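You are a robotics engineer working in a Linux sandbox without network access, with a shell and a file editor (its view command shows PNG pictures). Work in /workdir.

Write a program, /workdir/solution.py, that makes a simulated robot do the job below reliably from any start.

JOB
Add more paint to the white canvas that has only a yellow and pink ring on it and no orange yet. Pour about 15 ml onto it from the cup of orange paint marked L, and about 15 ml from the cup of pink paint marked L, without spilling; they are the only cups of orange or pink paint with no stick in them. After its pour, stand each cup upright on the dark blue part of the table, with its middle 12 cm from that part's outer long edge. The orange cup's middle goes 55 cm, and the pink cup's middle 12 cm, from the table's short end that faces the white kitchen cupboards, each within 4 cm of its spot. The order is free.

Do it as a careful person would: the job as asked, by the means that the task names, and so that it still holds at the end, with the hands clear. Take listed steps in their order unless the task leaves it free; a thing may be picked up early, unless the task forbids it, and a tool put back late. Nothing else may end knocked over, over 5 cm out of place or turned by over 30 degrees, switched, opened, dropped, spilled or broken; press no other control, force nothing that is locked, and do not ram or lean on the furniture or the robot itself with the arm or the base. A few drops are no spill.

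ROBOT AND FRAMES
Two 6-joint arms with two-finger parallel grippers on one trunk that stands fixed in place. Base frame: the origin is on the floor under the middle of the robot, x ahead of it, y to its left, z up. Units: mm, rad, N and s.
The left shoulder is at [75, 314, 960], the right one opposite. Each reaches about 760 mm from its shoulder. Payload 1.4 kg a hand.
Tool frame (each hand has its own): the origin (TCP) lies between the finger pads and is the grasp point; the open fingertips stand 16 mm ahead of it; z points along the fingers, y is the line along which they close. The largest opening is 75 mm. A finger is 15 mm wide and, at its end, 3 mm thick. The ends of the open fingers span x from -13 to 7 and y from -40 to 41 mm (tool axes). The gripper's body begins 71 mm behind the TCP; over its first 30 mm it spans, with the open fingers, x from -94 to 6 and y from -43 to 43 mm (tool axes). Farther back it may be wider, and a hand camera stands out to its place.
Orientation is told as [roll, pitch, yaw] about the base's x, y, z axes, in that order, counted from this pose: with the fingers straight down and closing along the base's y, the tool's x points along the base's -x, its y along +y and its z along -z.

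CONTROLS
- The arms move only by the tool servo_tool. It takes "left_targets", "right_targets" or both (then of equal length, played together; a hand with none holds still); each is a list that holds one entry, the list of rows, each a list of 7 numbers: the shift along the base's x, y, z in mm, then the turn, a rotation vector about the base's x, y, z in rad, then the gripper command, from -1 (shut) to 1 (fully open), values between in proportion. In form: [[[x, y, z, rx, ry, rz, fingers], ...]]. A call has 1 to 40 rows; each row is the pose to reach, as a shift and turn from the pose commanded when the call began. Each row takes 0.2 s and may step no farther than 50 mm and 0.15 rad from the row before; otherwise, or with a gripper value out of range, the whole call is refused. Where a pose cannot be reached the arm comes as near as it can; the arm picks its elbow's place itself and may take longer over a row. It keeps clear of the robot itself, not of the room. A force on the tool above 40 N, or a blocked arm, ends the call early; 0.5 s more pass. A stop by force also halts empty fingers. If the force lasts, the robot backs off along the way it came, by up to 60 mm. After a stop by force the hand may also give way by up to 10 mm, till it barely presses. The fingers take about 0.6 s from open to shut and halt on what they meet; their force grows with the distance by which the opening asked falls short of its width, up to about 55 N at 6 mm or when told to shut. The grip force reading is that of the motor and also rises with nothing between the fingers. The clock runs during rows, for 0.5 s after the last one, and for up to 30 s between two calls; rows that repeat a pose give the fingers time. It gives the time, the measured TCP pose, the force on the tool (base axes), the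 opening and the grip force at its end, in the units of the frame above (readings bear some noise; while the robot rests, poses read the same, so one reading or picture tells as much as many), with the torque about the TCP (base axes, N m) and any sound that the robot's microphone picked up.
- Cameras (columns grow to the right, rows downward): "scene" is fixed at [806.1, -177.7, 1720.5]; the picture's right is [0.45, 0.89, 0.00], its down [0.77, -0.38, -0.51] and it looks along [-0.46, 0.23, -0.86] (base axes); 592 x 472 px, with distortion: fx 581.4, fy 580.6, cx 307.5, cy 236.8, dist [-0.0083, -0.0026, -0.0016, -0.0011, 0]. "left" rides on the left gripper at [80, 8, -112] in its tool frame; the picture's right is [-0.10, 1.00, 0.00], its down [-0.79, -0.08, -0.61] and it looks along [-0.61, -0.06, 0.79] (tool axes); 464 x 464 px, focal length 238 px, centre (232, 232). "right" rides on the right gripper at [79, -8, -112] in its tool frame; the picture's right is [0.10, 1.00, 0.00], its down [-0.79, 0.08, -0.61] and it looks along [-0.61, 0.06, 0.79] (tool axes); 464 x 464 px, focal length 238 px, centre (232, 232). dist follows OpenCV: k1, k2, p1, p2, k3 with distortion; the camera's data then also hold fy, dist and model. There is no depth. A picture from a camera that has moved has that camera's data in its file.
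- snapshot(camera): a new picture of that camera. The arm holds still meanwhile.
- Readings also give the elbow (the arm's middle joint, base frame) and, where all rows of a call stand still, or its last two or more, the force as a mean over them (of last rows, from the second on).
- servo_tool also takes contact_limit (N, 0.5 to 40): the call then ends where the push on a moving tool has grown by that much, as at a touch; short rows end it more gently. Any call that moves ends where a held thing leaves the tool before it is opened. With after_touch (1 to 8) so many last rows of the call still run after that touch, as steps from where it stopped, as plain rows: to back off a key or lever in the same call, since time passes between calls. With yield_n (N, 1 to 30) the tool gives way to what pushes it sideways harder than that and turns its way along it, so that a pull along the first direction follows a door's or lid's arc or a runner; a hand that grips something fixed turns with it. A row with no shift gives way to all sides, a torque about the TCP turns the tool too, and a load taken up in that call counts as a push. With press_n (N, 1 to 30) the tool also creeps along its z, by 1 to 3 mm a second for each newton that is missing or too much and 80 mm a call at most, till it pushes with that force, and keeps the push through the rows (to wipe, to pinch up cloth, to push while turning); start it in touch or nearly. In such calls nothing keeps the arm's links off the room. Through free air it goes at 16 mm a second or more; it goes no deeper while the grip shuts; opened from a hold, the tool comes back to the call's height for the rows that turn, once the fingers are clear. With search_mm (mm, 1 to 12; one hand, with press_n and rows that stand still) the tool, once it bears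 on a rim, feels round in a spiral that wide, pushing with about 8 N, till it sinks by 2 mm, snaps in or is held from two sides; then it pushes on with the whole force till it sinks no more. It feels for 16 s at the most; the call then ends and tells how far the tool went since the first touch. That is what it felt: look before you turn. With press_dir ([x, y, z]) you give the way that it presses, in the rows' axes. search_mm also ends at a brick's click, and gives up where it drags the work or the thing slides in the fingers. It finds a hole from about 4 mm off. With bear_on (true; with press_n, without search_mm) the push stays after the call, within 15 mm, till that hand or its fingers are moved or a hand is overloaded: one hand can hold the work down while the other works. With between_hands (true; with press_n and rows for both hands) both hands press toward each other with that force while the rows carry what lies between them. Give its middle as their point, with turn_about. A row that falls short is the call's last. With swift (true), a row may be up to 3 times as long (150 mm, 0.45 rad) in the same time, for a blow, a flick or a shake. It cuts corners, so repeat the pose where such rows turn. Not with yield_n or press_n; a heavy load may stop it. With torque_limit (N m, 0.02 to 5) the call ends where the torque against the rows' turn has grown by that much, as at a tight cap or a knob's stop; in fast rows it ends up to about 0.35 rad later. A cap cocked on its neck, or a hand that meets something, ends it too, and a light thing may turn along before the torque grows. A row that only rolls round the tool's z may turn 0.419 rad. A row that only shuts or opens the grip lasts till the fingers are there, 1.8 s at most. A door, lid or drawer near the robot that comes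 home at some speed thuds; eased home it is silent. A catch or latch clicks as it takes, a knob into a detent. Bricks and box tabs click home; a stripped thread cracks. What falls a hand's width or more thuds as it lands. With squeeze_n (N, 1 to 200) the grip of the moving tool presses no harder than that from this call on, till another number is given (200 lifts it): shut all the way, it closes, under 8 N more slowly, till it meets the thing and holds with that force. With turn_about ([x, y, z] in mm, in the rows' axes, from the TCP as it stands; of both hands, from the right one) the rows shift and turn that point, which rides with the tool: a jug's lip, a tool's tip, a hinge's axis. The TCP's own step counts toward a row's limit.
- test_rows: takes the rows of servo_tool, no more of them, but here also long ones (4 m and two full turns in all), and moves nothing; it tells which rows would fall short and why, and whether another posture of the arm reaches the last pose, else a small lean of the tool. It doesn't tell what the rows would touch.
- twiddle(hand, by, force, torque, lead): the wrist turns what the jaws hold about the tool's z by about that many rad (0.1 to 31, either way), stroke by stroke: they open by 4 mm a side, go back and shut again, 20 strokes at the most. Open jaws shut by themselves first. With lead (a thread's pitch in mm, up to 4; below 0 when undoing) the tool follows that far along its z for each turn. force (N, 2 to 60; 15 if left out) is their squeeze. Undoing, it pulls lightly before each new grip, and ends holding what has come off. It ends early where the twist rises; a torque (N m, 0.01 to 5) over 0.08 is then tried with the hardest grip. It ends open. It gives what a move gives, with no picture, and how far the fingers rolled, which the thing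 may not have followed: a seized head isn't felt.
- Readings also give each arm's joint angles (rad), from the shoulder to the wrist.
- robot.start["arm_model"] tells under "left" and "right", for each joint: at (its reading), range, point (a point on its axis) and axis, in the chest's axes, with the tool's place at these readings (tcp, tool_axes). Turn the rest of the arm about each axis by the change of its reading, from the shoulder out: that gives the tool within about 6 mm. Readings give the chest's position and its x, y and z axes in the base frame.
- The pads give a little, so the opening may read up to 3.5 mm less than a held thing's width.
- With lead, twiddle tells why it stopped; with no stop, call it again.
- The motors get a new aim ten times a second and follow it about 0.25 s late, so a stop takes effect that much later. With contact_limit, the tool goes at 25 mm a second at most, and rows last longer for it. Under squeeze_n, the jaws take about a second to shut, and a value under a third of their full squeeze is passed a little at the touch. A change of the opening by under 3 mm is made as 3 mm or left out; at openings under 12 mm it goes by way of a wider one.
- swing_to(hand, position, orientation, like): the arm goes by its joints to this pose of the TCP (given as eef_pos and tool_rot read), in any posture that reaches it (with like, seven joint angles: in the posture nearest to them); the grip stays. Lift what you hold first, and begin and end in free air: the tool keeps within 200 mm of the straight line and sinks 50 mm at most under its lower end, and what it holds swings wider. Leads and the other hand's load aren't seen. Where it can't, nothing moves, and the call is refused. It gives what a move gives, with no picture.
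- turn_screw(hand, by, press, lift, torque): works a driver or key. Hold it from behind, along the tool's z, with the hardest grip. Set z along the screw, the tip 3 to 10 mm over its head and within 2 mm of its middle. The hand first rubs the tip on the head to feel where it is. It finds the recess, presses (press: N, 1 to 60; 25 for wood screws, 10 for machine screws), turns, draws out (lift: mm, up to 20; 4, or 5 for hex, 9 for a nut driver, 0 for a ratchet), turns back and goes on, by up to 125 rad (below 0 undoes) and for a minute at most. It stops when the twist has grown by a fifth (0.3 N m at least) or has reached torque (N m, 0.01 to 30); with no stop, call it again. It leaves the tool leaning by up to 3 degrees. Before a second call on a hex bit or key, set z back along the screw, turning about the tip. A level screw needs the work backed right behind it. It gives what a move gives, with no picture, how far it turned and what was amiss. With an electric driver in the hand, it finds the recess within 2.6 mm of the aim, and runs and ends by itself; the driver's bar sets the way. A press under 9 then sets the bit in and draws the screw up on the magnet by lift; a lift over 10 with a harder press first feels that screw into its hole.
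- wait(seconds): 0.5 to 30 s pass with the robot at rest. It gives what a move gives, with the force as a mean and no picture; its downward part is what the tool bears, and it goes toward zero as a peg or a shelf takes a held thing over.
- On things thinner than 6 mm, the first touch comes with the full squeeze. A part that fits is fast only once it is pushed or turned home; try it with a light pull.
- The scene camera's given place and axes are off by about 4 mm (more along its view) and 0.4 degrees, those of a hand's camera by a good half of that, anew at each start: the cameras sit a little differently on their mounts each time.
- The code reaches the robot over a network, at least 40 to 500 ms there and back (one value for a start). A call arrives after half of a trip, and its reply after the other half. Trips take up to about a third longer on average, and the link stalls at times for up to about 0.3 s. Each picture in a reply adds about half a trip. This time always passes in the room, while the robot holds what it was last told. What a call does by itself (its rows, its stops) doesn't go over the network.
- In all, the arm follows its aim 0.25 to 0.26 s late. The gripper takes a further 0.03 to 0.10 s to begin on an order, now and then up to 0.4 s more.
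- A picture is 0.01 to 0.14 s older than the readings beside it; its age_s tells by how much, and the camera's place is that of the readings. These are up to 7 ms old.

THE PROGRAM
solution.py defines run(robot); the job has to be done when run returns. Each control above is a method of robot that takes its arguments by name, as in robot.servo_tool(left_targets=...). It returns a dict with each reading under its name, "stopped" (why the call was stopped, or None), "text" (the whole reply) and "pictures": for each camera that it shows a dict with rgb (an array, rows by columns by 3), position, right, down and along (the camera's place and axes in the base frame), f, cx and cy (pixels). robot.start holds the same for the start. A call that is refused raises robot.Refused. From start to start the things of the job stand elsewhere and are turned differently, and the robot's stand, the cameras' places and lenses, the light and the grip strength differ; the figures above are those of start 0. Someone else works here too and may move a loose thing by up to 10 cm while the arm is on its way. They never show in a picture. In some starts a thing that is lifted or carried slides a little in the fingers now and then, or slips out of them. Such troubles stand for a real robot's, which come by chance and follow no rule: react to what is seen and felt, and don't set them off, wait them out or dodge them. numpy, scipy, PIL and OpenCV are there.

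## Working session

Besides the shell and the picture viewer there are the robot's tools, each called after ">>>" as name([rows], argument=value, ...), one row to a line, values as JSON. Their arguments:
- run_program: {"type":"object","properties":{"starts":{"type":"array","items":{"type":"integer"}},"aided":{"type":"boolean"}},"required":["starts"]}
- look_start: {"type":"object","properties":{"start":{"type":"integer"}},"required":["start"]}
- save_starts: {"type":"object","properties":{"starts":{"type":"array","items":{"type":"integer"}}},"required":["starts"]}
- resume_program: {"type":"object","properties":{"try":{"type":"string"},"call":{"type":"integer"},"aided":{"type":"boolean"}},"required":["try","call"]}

Start 0 reads:
time: 0.0
left_eef_pos: [295.5, 568.7, 888.4]
left_tool_rot: [0.019, -0.004, 0.002]
left_wrist_force: [0.6, -0.1, -1.0]
left_ft_torque: [0.03, -0.02, 0.0]
left_width: 75.0
left_finger_force: 0.1
left_joint angles: [-0.761, 0.475, 0.0, 1.602, 1.049, 1.581, -0.759]
left_elbow: [162.2, 397.0, 1194.9]
right_eef_pos: [396.9, -301.2, 884.6]
right_tool_rot: [-0.007, 0.0, 0.006]
right_wrist_force: [0.0, 0.0, 0.5]
right_ft_torque: [-0.01, -0.02, 0.0]
right_width: 75.0
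right_finger_force: 0.0
right_joint angles: [0.0, 0.468, 0.0, 1.628, 1.045, 1.578, -0.005]
right_elbow: [199.1, -299.9, 1196.1]
chest position: [-0.1, -0.1, 959.9]
chest axes: [[1.0, 0.0, 0.0], [0.0, 1.0, 0.0], [0.0, 0.0, 1.0]]
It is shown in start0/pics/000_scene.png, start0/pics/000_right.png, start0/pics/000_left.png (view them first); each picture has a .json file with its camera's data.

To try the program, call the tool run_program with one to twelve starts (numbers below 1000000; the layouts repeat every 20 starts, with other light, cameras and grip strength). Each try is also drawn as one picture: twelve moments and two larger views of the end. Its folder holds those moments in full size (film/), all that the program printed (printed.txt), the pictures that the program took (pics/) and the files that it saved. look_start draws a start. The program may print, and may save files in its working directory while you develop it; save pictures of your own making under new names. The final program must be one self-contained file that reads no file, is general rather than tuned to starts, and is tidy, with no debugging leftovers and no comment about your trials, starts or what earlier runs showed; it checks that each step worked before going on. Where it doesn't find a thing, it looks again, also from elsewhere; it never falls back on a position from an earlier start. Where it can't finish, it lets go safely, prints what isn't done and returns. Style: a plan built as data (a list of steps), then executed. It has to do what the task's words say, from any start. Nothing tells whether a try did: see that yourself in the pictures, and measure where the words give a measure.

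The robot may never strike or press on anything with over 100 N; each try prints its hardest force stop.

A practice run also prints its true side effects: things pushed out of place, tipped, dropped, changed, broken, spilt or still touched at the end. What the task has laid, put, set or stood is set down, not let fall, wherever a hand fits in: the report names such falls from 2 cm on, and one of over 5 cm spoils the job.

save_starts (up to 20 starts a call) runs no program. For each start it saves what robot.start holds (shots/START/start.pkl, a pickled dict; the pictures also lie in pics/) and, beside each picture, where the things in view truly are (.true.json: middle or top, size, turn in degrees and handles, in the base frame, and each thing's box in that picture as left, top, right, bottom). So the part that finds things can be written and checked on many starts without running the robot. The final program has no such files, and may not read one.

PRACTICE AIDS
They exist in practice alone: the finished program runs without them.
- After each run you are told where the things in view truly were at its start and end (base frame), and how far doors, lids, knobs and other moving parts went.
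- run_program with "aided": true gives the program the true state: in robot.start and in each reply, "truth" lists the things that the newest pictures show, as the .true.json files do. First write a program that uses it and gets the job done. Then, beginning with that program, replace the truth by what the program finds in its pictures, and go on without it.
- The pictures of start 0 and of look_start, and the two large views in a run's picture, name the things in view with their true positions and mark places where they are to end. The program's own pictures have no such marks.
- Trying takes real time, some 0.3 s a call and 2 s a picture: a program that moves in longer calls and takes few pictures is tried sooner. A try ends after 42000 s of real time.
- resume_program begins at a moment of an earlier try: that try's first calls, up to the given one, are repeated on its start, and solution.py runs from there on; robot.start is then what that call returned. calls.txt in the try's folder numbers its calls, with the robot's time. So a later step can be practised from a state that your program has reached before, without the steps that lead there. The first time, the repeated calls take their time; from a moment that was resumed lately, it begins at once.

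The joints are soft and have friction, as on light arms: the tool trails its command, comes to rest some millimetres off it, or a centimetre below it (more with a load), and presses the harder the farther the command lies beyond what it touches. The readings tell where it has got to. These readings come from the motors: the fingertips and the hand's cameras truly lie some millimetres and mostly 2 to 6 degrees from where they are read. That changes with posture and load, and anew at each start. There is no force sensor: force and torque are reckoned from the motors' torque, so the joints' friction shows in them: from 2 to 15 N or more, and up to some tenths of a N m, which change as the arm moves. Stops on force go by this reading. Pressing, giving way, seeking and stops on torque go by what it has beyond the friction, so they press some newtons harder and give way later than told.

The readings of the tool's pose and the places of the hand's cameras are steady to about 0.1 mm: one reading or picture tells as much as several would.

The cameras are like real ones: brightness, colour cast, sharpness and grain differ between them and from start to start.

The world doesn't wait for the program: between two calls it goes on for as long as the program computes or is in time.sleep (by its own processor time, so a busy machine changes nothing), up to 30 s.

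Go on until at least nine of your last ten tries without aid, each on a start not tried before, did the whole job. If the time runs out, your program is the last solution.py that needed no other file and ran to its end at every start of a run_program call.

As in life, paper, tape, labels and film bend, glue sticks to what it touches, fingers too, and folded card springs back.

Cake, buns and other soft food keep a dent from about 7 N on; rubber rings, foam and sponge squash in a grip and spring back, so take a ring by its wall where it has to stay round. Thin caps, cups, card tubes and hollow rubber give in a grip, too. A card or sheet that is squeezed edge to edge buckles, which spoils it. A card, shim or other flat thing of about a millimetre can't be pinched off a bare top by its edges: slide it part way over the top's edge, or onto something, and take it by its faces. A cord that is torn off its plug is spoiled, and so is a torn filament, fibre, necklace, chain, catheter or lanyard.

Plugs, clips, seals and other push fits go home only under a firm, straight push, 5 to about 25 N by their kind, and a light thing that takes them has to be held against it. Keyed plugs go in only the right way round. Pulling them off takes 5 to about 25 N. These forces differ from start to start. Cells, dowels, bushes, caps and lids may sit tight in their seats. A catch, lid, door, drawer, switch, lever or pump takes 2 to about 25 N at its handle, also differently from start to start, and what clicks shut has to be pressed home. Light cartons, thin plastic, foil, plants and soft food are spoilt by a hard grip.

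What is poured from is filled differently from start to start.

```bash
cd /workdir; ls -laR . | head -50; cat start0/pics/*.json; nproc; free -g; python3 -c "import cv2, scipy, numpy; print(cv2.__version__, scipy.__version__, numpy.__version__)"
```

```text
.:
total 16
drwxr-xr-x  4 agent agent 4096 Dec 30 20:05 .
drwxr-xr-x 22 root  root  4096 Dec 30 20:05 ..
drwxr-xr-x  2 agent agent 4096 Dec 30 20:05 pics
drwxr-xr-x  3 agent agent 4096 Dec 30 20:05 start0

./pics:
total 8
drwxr-xr-x 2 agent agent 4096 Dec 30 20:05 .
drwxr-xr-x 4 agent agent 4096 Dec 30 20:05 ..

./start0:
total 12
drwxr-xr-x 3 agent agent 4096 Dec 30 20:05 .
drwxr-xr-x 4 agent agent 4096 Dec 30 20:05 ..
drwxr-xr-x 2 agent agent 4096 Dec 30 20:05 pics

./start0/pics:
total 984
drwxr-xr-x 2 agent agent   4096 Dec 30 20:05 .
drwxr-xr-x 3 agent agent   4096 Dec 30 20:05 ..
-rw-r--r-- 1 agent agent    193 Jan  1  1970 000_left.json
-rw-r--r-- 1 agent agent 289074 Jan  1  1970 000_left.png
-rw-r--r-- 1 agent agent    195 Jan  1  1970 000_right.json
-rw-r--r-- 1 agent agent 307928 Jan  1  1970 000_right.png
-rw-r--r-- 1 agent agent    277 Jan  1  1970 000_scene.json
-rw-r--r-- 1 agent agent 382091 Jan  1  1970 000_scene.png
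{"position": [215.5, 574.0, 999.6], "right": [0.097, 0.9951, 0.019], "down": [0.7845, -0.0882, 0.6138], "along": [0.6125, -0.0446, -0.7892], "f": 237.6, "cx": 232.0, "cy": 232.0, "age_s": 0.04}{"position": [316.9, -307.8, 997.1], "right": [-0.101, 0.9949, -0.0069], "down": [0.7865, 0.0841, 0.6118], "along": [0.6093, 0.0564, -0.791], "f": 237.6, "cx": 232.0, "cy": 232.0, "age_s": 0.047}{"position": [806.1, -177.7, 1720.5], "right": [0.4462, 0.8949, 0.0], "down": [0.7692, -0.3835, -0.5112], "along": [-0.4575, 0.2281, -0.8595], "f": 581.4, "cx": 307.5, "cy": 236.8, "fy": 580.6, "dist": [-0.0083, -0.0026, -0.0016, -0.0011, 0], "model": "radial", "age_s": 0.037}2
               total        used        free      shared  buff/cache   available
Mem:               3           0           3           0           0           3
Swap:              0           0           0
4.12.0 1.16.1 2.3.5
```

View /workdir/start0/pics/000_scene.png

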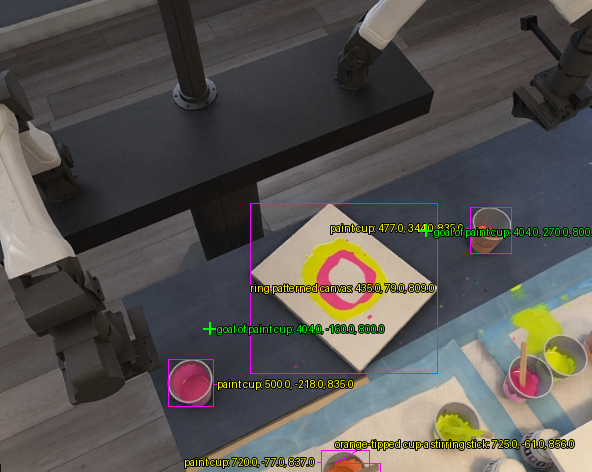

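View /workdir/start0/pics/000_right.png

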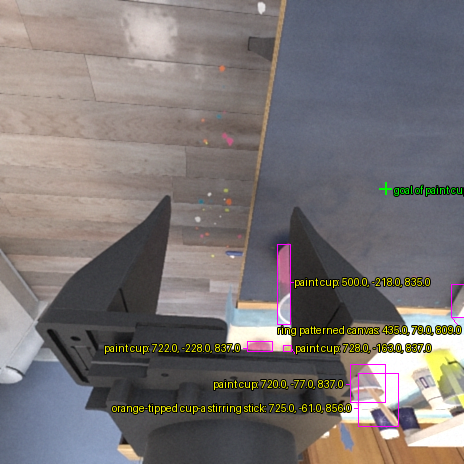

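View /workdir/start0/pics/000_left.png

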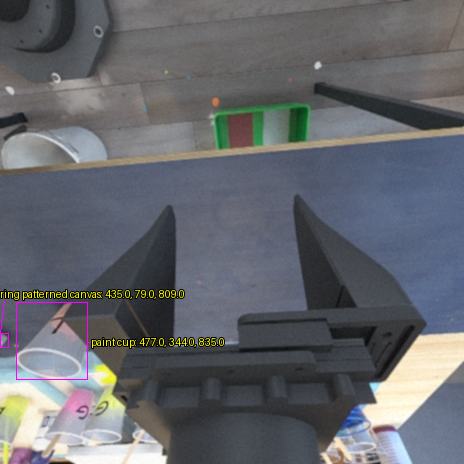

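>>> save_starts(starts=[0,1,2,3,4,5,6,7,8,9,10,11,12,13,14,15,16,17,18,19])

```text
shots/0: start.pkl, pics/000_scene.true.json, pics/000_right.true.json, pics/000_left.true.json
shots/1: start.pkl, pics/000_scene.true.json, pics/000_right.true.json, pics/000_left.true.json
shots/2: start.pkl, pics/000_scene.true.json, pics/000_right.true.json, pics/000_left.true.json
shots/3: start.pkl, pics/000_scene.true.json, pics/000_right.true.json, pics/000_left.true.json
shots/4: start.pkl, pics/000_scene.true.json, pics/000_right.true.json, pics/000_left.true.json
shots/5: start.pkl, pics/000_scene.true.json, pics/000_right.true.json, pics/000_left.true.json
shots/6: start.pkl, pics/000_scene.true.json, pics/000_right.true.json, pics/000_left.true.json
shots/7: start.pkl, pics/000_scene.true.json, pics/000_right.true.json, pics/000_left.true.json
shots/8: start.pkl, pics/000_scene.true.json, pics/000_right.true.json, pics/000_left.true.json
shots/9: start.pkl, pics/000_scene.true.json, pics/000_right.true.json, pics/000_left.true.json
shots/10: start.pkl, pics/000_scene.true.json, pics/000_right.true.json, pics/000_left.true.json
shots/11: start.pkl, pics/000_scene.true.json, pics/000_right.true.json, pics/000_left.true.json
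shots/12: start.pkl, pics/000_scene.true.json, pics/000_right.true.json, pics/000_left.true.json
shots/13: start.pkl, pics/000_scene.true.json, pics/000_right.true.json, pics/000_left.true.json
shots/14: start.pkl, pics/000_scene.true.json, pics/000_right.true.json, pics/000_left.true.json
shots/15: start.pkl, pics/000_scene.true.json, pics/000_right.true.json, pics/000_left.true.json
shots/16: start.pkl, pics/000_scene.true.json, pics/000_right.true.json, pics/000_left.true.json
shots/17: start.pkl, pics/000_scene.true.json, pics/000_right.true.json, pics/000_left.true.json
shots/18: start.pkl, pics/000_scene.true.json, pics/000_right.true.json, pics/000_left.true.json
shots/19: start.pkl, pics/000_scene.true.json, pics/000_right.true.json, pics/000_left.true.json
```

```bash
cd /workdir; ls -R shots/0; cat shots/0/pics/*.true.json; python3 -c "
import pickle
d=pickle.load(open('shots/0/start.pkl','rb'))
for k,v in d.items():
    if k=='pictures':
        for c,p in v.items():
            print(c,{a:(b if a!='rgb' else b.shape) for a,b in p.items()})
    else: print(k,':',v)
"
```

```text
shots/0:
pics
start.pkl

shots/0/pics:
000_left.json
000_left.png
000_left.true.json
000_right.json
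000_right.png
000_right.true.json
000_scene.json
000_scene.png
000_scene.true.json
{"time_s": 0.0, "things": [{"name": "paint cup", "centre": [477.0, 344.0, 835.0], "size": [62.0, 61.0, 70.0], "yaw": -130.0, "tilt": 0, "foot_top_z": [800.0, 870.0], "box": [16, 302, 87, 379]}, {"name": "ring patterned canvas", "centre": [435.0, 79.0, 809.0], "size": [203.0, 254.0, 17.0], "yaw": -71.0, "tilt": 0, "foot_top_z": [800.0, 819.0], "box": [0, 333, 8, 347]}, {"name": "paint cup", "centre": [500.0, -218.0, 835.0], "size": [62.0, 61.0, 70.0], "yaw": 141.0, "tilt": 0, "foot_top_z": [800.0, 870.0]}, {"name": "paint cup", "centre": [722.0, -228.0, 837.0], "size": [62.0, 61.0, 70.0], "yaw": -90.0, "tilt": 0, "foot_top_z": [802.0, 872.0]}, {"name": "paint cup", "centre": [728.0, -163.0, 837.0], "size": [62.0, 61.0, 70.0], "yaw": -90.0, "tilt": 0, "foot_top_z": [802.0, 872.0]}, {"name": "paint cup", "centre": [720.0, -77.0, 837.0], "size": [62.0, 61.0, 70.0], "yaw": -90.0, "tilt": 0, "foot_top_z": [802.0, 872.0]}, {"name": "orange-tipped cup-a stirring stick", "centre": [725.0, -61.0, 856.0], "size": [112.0, 9.0, 2.0], "yaw": -108.0, "tilt": 119, "foot_top_z": [806.0, 905.0]}]}{"time_s": 0.0, "things": [{"name": "paint cup", "centre": [477.0, 344.0, 835.0], "size": [62.0, 61.0, 70.0], "yaw": -130.0, "tilt": 0, "foot_top_z": [800.0, 870.0]}, {"name": "ring patterned canvas", "centre": [435.0, 79.0, 809.0], "size": [203.0, 254.0, 17.0], "yaw": -71.0, "tilt": 0, "foot_top_z": [800.0, 819.0], "box": [451, 284, 464, 317]}, {"name": "paint cup", "centre": [500.0, -218.0, 835.0], "size": [62.0, 61.0, 70.0], "yaw": 141.0, "tilt": 0, "foot_top_z": [800.0, 870.0], "box": [277, 244, 290, 324]}, {"name": "paint cup", "centre": [722.0, -228.0, 837.0], "size": [62.0, 61.0, 70.0], "yaw": -90.0, "tilt":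 0, "foot_top_z": [802.0, 872.0], "box": [247, 341, 272, 351]}, {"name": "paint cup", "centre": [728.0, -163.0, 837.0], "size": [62.0, 61.0, 70.0], "yaw": -90.0, "tilt": 0, "foot_top_z": [802.0, 872.0], "box": [283, 345, 291, 351]}, {"name": "paint cup", "centre": [720.0, -77.0, 837.0], "size": [62.0, 61.0, 70.0], "yaw": -90.0, "tilt": 0, "foot_top_z": [802.0, 872.0], "box": [350, 364, 385, 402]}, {"name": "orange-tipped cup-a stirring stick", "centre": [725.0, -61.0, 856.0], "size": [112.0, 9.0, 2.0], "yaw": -108.0, "tilt": 119, "foot_top_z": [806.0, 905.0], "box": [358, 373, 398, 426]}]}{"time_s": 0.0, "things": [{"name": "paint cup", "centre": [477.0, 344.0, 835.0], "size": [62.0, 61.0, 70.0], "yaw": -130.0, "tilt": 0, "foot_top_z": [800.0, 870.0], "box": [470, 207, 511, 253]}, {"name": "ring patterned canvas", "centre": [435.0, 79.0, 809.0], "size": [203.0, 254.0, 17.0], "yaw": -71.0, "tilt": 0, "foot_top_z": [800.0, 819.0], "box": [250, 203, 437, 373]}, {"name": "paint cup", "centre": [500.0, -218.0, 835.0], "size": [62.0, 61.0, 70.0], "yaw": 141.0, "tilt": 0, "foot_top_z": [800.0, 870.0], "box": [168, 359, 213, 406]}, {"name": "paint cup", "centre": [722.0, -228.0, 837.0], "size": [62.0, 61.0, 70.0], "yaw": -90.0, "tilt": 0, "foot_top_z": [802.0, 872.0]}, {"name": "paint cup", "centre": [728.0, -163.0, 837.0], "size": [62.0, 61.0, 70.0], "yaw": -90.0, "tilt": 0, "foot_top_z": [802.0, 872.0]}, {"name": "paint cup", "centre": [720.0, -77.0, 837.0], "size": [62.0, 61.0, 70.0], "yaw": -90.0, "tilt": 0, "foot_top_z": [802.0, 872.0], "box": [321, 450, 369, 484]}, {"name": "orange-tipped cup-a stirring stick", "centre": [725.0, -61.0, 856.0], "size": [112.0, 9.0, 2.0], "yaw": -108.0, "tilt": 119, "foot_top_z": [806.0, 905.0], "box": [335, 463, 380, 484]}]}stopped : None
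text : time: 0.0
left_eef_pos: [295.5, 568.7, 888.4]
left_tool_rot: [0.019, -0.004, 0.002]
left_wrist_force: [0.6, -0.1, -1.0]
left_ft_torque: [0.03, -0.02, 0.0]
left_width: 75.0
left_finger_force: 0.1
left_joint angles: [-0.761, 0.475, 0.0, 1.602, 1.049, 1.581, -0.759]
left_elbow: [162.2, 397.0, 1194.9]
right_eef_pos: [396.9, -301.2, 884.6]
right_tool_rot: [-0.007, 0.0, 0.006]
right_wrist_force: [0.0, 0.0, 0.5]
right_ft_torque: [-0.01, -0.02, 0.0]
right_width: 75.0
right_finger_force: 0.0
right_joint angles: [0.0, 0.468, 0.0, 1.628, 1.045, 1.578, -0.005]
right_elbow: [199.1, -299.9, 1196.1]
chest position: [-0.1, -0.1, 959.9]
chest axes: [[1.0, 0.0, 0.0], [0.0, 1.0, 0.0], [0.0, 0.0, 1.0]]
time : 0.0
left_eef_pos : [295.5, 568.7, 888.4]
left_tool_rot : [0.019, -0.004, 0.002]
left_wrist_force : [0.6, -0.1, -1.0]
left_ft_torque : [0.03, -0.02, 0.0]
left_width : 75.0
left_finger_force : 0.1
left_joint angles : [-0.761, 0.475, 0.0, 1.602, 1.049, 1.581, -0.759]
left_elbow : [162.2, 397.0, 1194.9]
right_eef_pos : [396.9, -301.2, 884.6]
right_tool_rot : [-0.007, 0.0, 0.006]
right_wrist_force : [0.0, 0.0, 0.5]
right_ft_torque : [-0.01, -0.02, 0.0]
right_width : 75.0
right_finger_force : 0.0
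right_joint angles : [0.0, 0.468, 0.0, 1.628, 1.045, 1.578, -0.005]
right_elbow : [199.1, -299.9, 1196.1]
chest position : [-0.1, -0.1, 959.9]
chest axes : [[1.0, 0.0, 0.0], [0.0, 1.0, 0.0], [0.0, 0.0, 1.0]]
scene {'position': array([ 806.1, -177.7, 1720.5]), 'right': array([0.4462, 0.8949, 0.    ]), 'down': array([ 0.7692, -0.3835, -0.5112]), 'along': array([-0.4575,  0.2281, -0.8595]), 'f': 581.4, 'cx': 307.5, 'cy': 236.8, 'fy': 580.6, 'dist': array([-0.0083, -0.0026, -0.0016, -0.0011,  0.    ]), 'model': 'radial', 'age_s': 0.037, 'rgb': (472, 592, 3)}
right {'position': array([ 316.9, -307.8,  997.1]), 'right': array([-0.101 ,  0.9949, -0.0069]), 'down': array([0.7865, 0.0841, 0.6118]), 'along': array([ 0.6093,  0.0564, -0.791 ]), 'f': 237.6, 'cx': 232.0, 'cy': 232.0, 'age_s': 0.047, 'rgb': (464, 464, 3)}
left {'position': array([215.5, 574. , 999.6]), 'right': array([0.097 , 0.9951, 0.019 ]), 'down': array([ 0.7845, -0.0882,  0.6138]), 'along': array([ 0.6125, -0.0446, -0.7892]), 'f': 237.6, 'cx': 232.0, 'cy': 232.0, 'age_s': 0.04, 'rgb': (464, 464, 3)}
arm_model : {'left': {'at': [-0.76061, 0.47403, 0.0, 1.60274, 1.04877, 1.58162, -0.75869], 'range': [[-2.58309, 3.01942], [-1.53589, 2.05949], [0.0, 0.0], [0.03491, 3.05433], [-1.53589, 1.53589], [0.03491, 3.10669], [-2.05949, 2.05949]], 'point': [[60.0, 300.0, -40.9], [74.5, 313.8, 0.0], [74.5, 313.8, 0.0], [161.8, 396.8, 234.9], [338.1, 564.6, 168.6], [367.6, 592.7, 95.2], [339.1, 566.1, 59.3]], 'axis': [[0.0, 0.0, -1.0], [-0.6893, 0.7245, 0.0], [0.0, 0.0, 0.0], [-0.6893, 0.7245, 0.0], [-0.6893, 0.7245, 0.0], [0.7244, 0.6892, 0.0159], [-0.0041, -0.0188, 0.9998]], 'slides': [False, False, False, False, False, False, False], 'tcp': [295.7, 568.5, -71.8], 'tool_axes': [[-1.0, -0.0019, -0.0041], [-0.0019, 0.9998, 0.0188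], [0.0041, 0.0188, -0.9998]]}, 'right': {'at': [0.0007, 0.46775, 0.0, 1.62787, 1.04598, 1.5776, -0.00454], 'range': [[-2.58309, 3.01942], [-1.53589, 2.05949], [0.0, 0.0], [0.03491, 3.05433], [-1.53589, 1.53589], [0.03491, 3.10669], [-2.05949, 2.05949]], 'point': [[60.0, -300.0, -40.9], [80.0, -300.0, 0.0], [80.0, -300.0, 0.0], [199.0, -299.9, 235.6], [441.1, -299.7, 164.8], [480.6, -299.7, 90.8], [441.1, -300.0, 55.5]], 'axis': [[0.0, 0.0, 1.0], [-0.0006, 1.0, 0.0], [0.0, 0.0, 0.0], [-0.0006, 1.0, 0.0], [-0.0006, 1.0, 0.0], [-1.0, -0.0006, 0.0], [0.0, -0.0068, -1.0]], 'slides': [False, False, False, False, False, False, False], 'tcp': [397.1, -301.1, -75.5], 'tool_axes': [[-1.0, -0.0052, 0.0], [-0.0052, 1.0, -0.0068], [0.0, -0.0068, -1.0]]}}
```

```bash
cd /workdir; mkdir -p w; python3 -c "
import pickle, numpy as np, cv2
for g in range(0,20,6):
    ims=[]
    for s in range(g,min(g+6,20)):
        d=pickle.load(open(f'shots/{s}/start.pkl','rb'))
        im=d['pictures']['scene']['rgb'][:,:,::-1].copy()
        print(s,im.shape)
        im=cv2.resize(im,(592,472))
        cv2.putText(im,str(s),(5,25),0,1,(0,255,0),2)
        ims.append(im)
    while len(ims)<6: ims.append(np.zeros_like(ims[0]))
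    cv2.imwrite(f'w/m{g}.png',np.vstack([np.hstack(ims[:3]),np.hstack(ims[3:])]))
"
```

```text
0 (472, 592, 3)
1 (472, 592, 3)
2 (472, 592, 3)
3 (472, 592, 3)
4 (472, 592, 3)
5 (472, 592, 3)
6 (472, 592, 3)
7 (472, 592, 3)
8 (472, 592, 3)
9 (472, 592, 3)
10 (472, 592, 3)
11 (472, 592, 3)
12 (472, 592, 3)
13 (472, 592, 3)
14 (472, 592, 3)
15 (472, 592, 3)
16 (472, 592, 3)
17 (472, 592, 3)
18 (472, 592, 3)
19 (472, 592, 3)
```

View /workdir/w/m0.png

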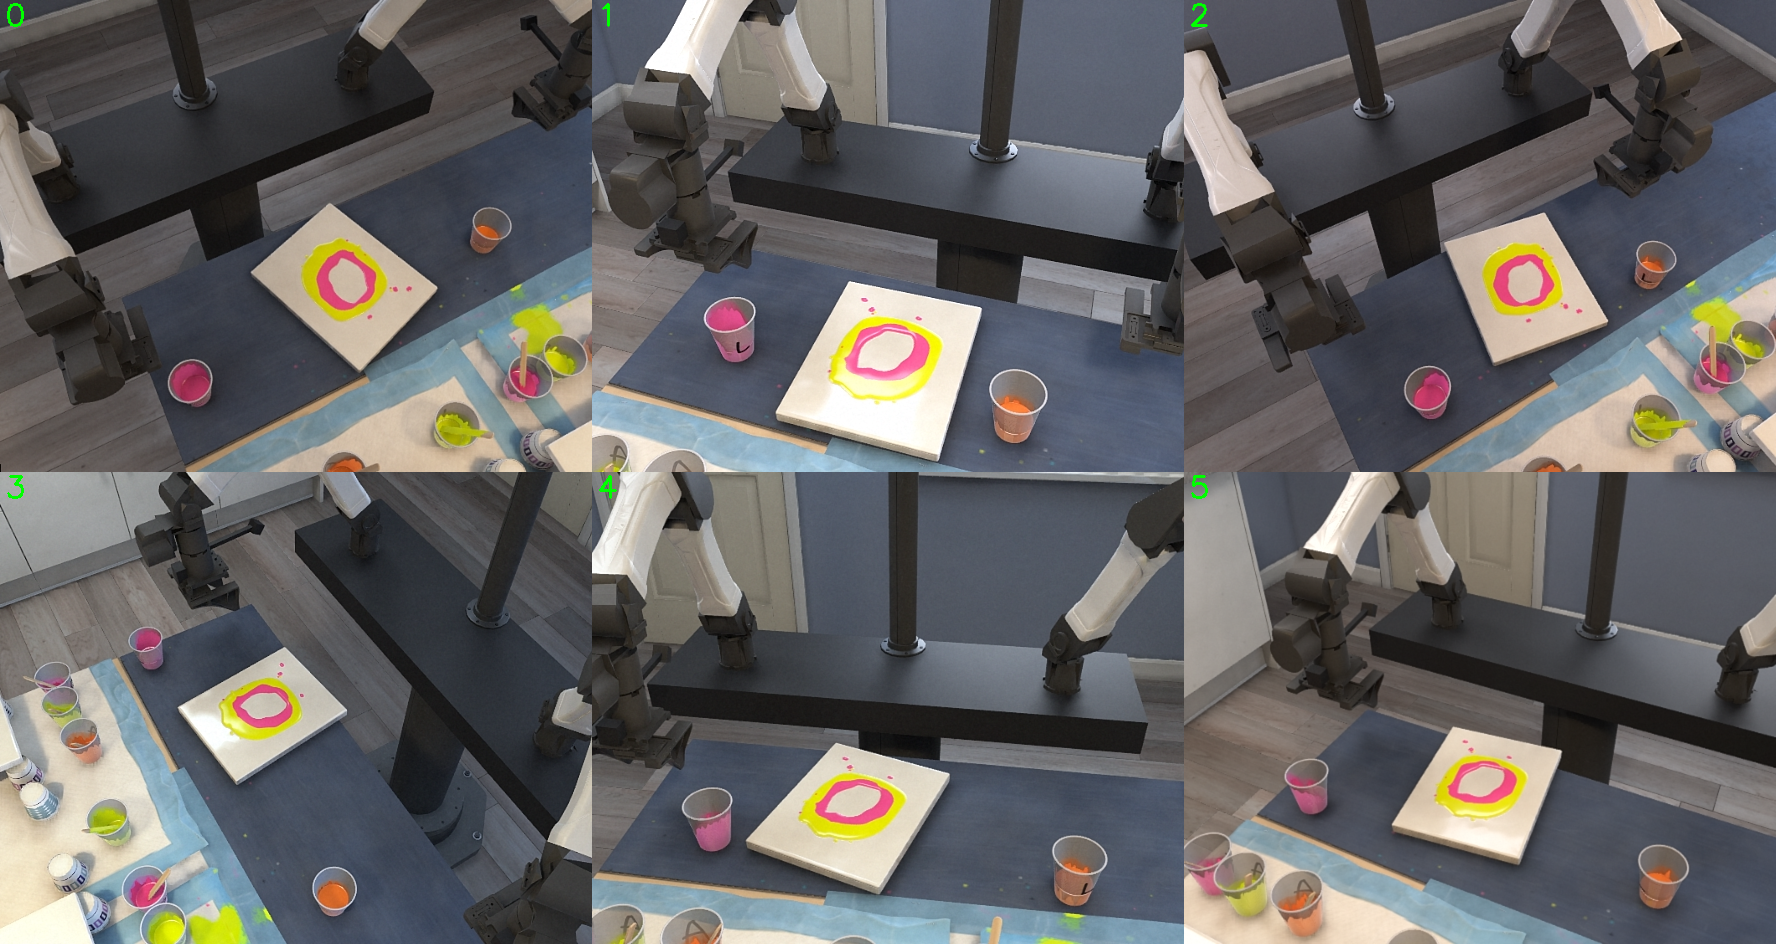

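View /workdir/w/m6.png

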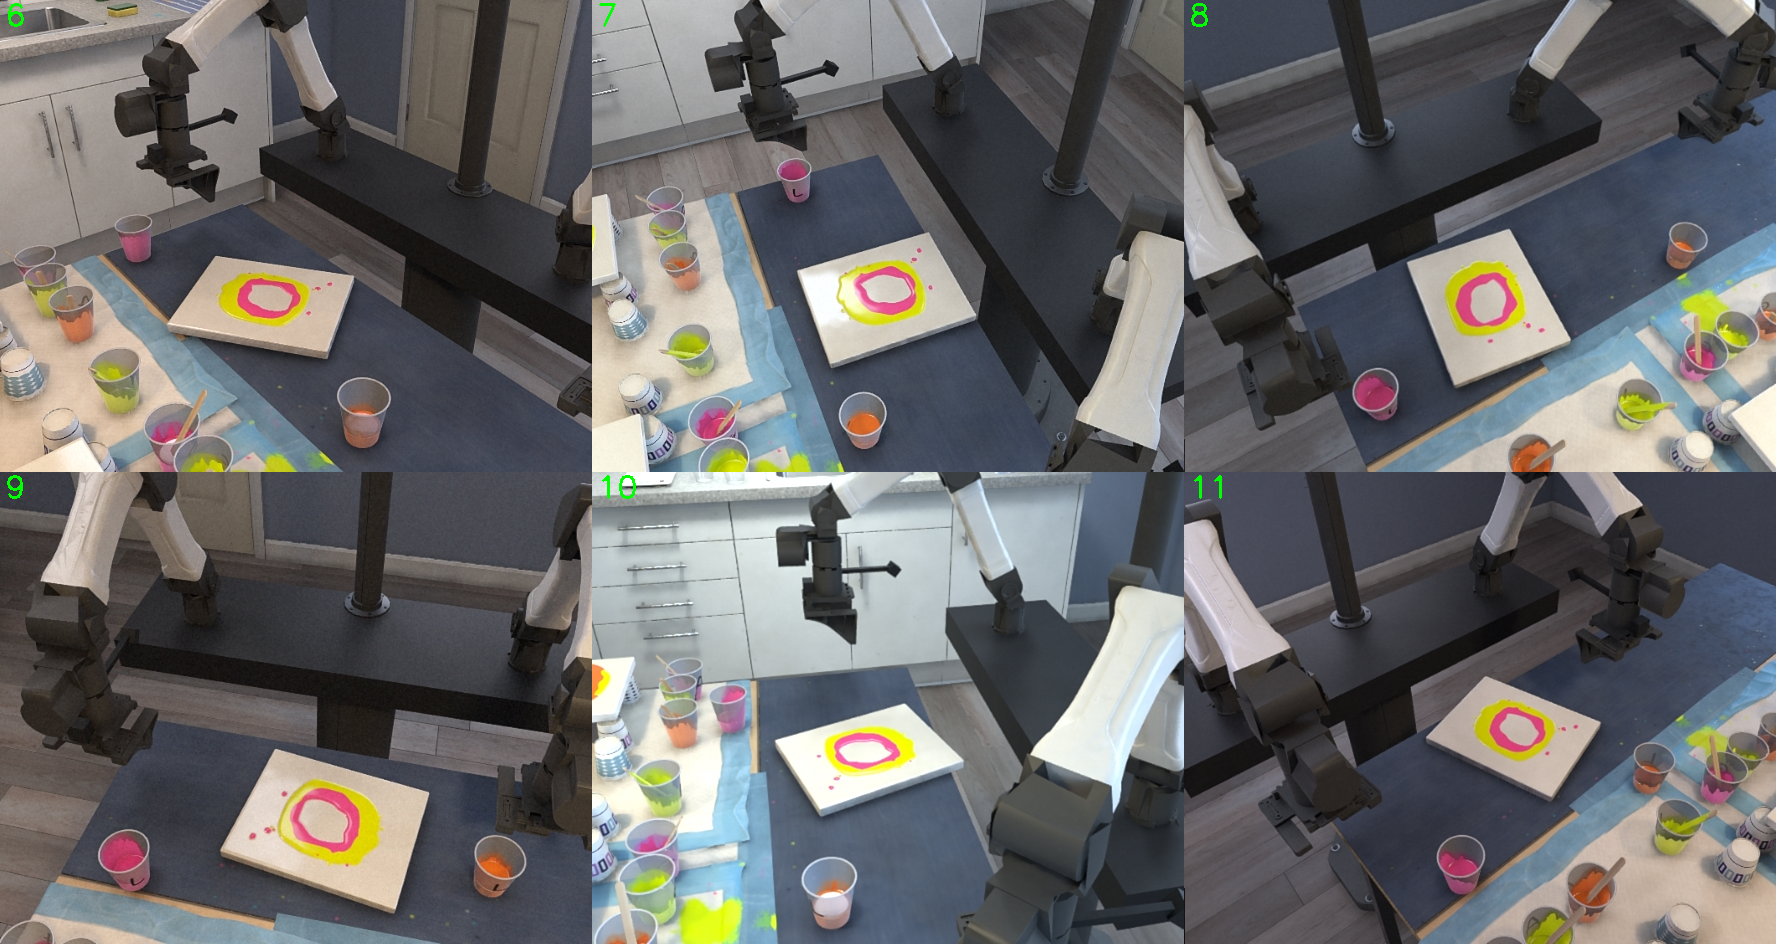

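View /workdir/w/m12.png

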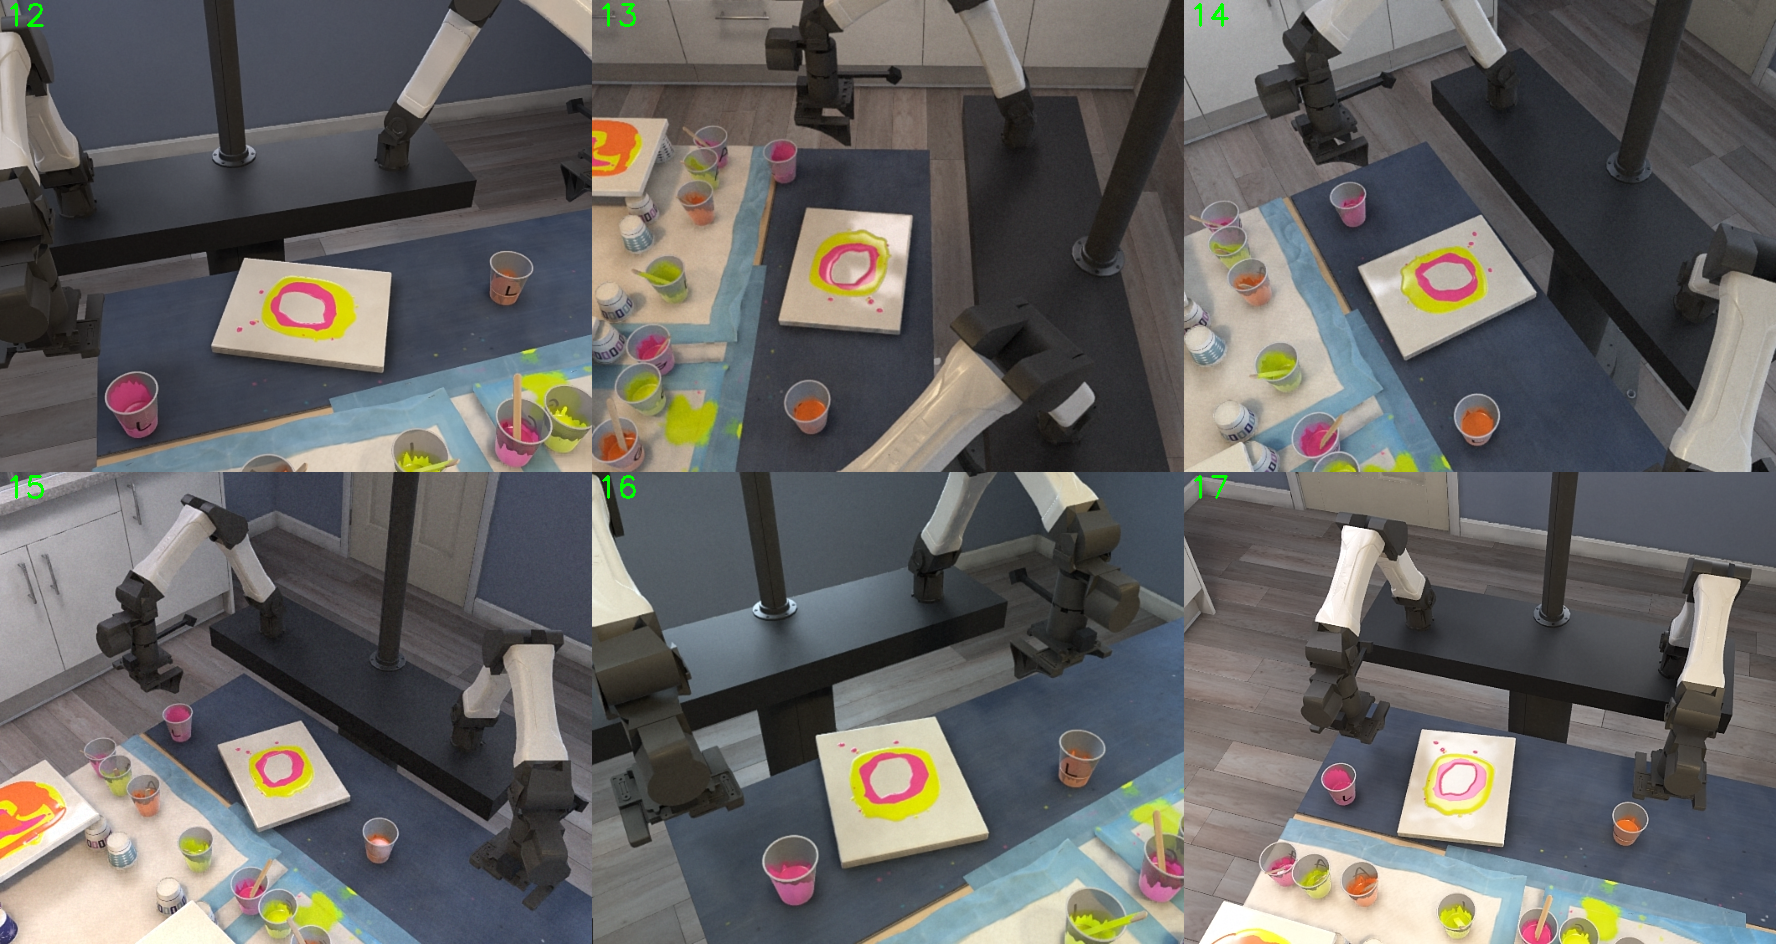

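```bash
cd /workdir; python3 -c "
import pickle, json, numpy as np
for s in range(20):
    d=pickle.load(open(f'shots/{s}/start.pkl','rb'))
    t=json.load(open(f'shots/{s}/pics/000_scene.true.json'))['things']
    p=d['pictures']['scene']
    print(s,'L',d['left_eef_pos'],'R',d['right_eef_pos'],'cam',p['position'],p['along'],p['f'])
    for x in t: print('    ',x['name'][:12],x['centre'],x['size'],x['yaw'],x['foot_top_z'],x.get('box')) if x['centre'][0]<680 else None
"
```

```text
0 L [295.5, 568.7, 888.4] R [396.9, -301.2, 884.6] cam [ 806.1 -177.7 1720.5] [-0.4575  0.2281 -0.8595] 581.4
     paint cup [477.0, 344.0, 835.0] [62.0, 61.0, 70.0] -130.0 [800.0, 870.0] [470, 207, 511, 253]
     ring pattern [435.0, 79.0, 809.0] [203.0, 254.0, 17.0] -71.0 [800.0, 819.0] [250, 203, 437, 373]
     paint cup [500.0, -218.0, 835.0] [62.0, 61.0, 70.0] 141.0 [800.0, 870.0] [168, 359, 213, 406]
1 L [393.9, 299.4, 889.1] R [397.7, -302.7, 884.7] cam [1001.1  156.6 1455.3] [-0.7586 -0.2452 -0.6037] 649.3
     paint cup [506.0, 137.0, 835.0] [62.0, 61.0, 70.0] 155.0 [800.0, 870.0] [397, 369, 456, 443]
     ring pattern [454.0, -39.0, 809.0] [203.0, 254.0, 17.0] 91.0 [800.0, 819.0] [183, 281, 390, 461]
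     paint cup [492.0, -241.0, 835.0] [62.0, 61.0, 70.0] -146.0 [800.0, 870.0] [111, 297, 163, 362]
2 L [398.9, 299.4, 885.3] R [397.2, -297.6, 884.3] cam [ 869.  -269.3 1579.8] [-0.5178  0.3235 -0.792 ] 525.6
     paint cup [579.0, 236.0, 835.0] [62.0, 61.0, 70.0] -9.0 [800.0, 870.0] [450, 241, 492, 289]
     ring pattern [471.0, 40.0, 808.0] [203.0, 254.0, 17.0] -101.0 [800.0, 817.0] [260, 213, 424, 366]Traceback (most recent call last):
  File "<string>", line 8, in <module>
    for x in t: print('    ',x['name'][:12],x['centre'],x['size'],x['yaw'],x['foot_top_z'],x.get('box')) if x['centre'][0]<680 else None
                                                                                                            ~^^^^^^^^^^
KeyError: 'centre'
```

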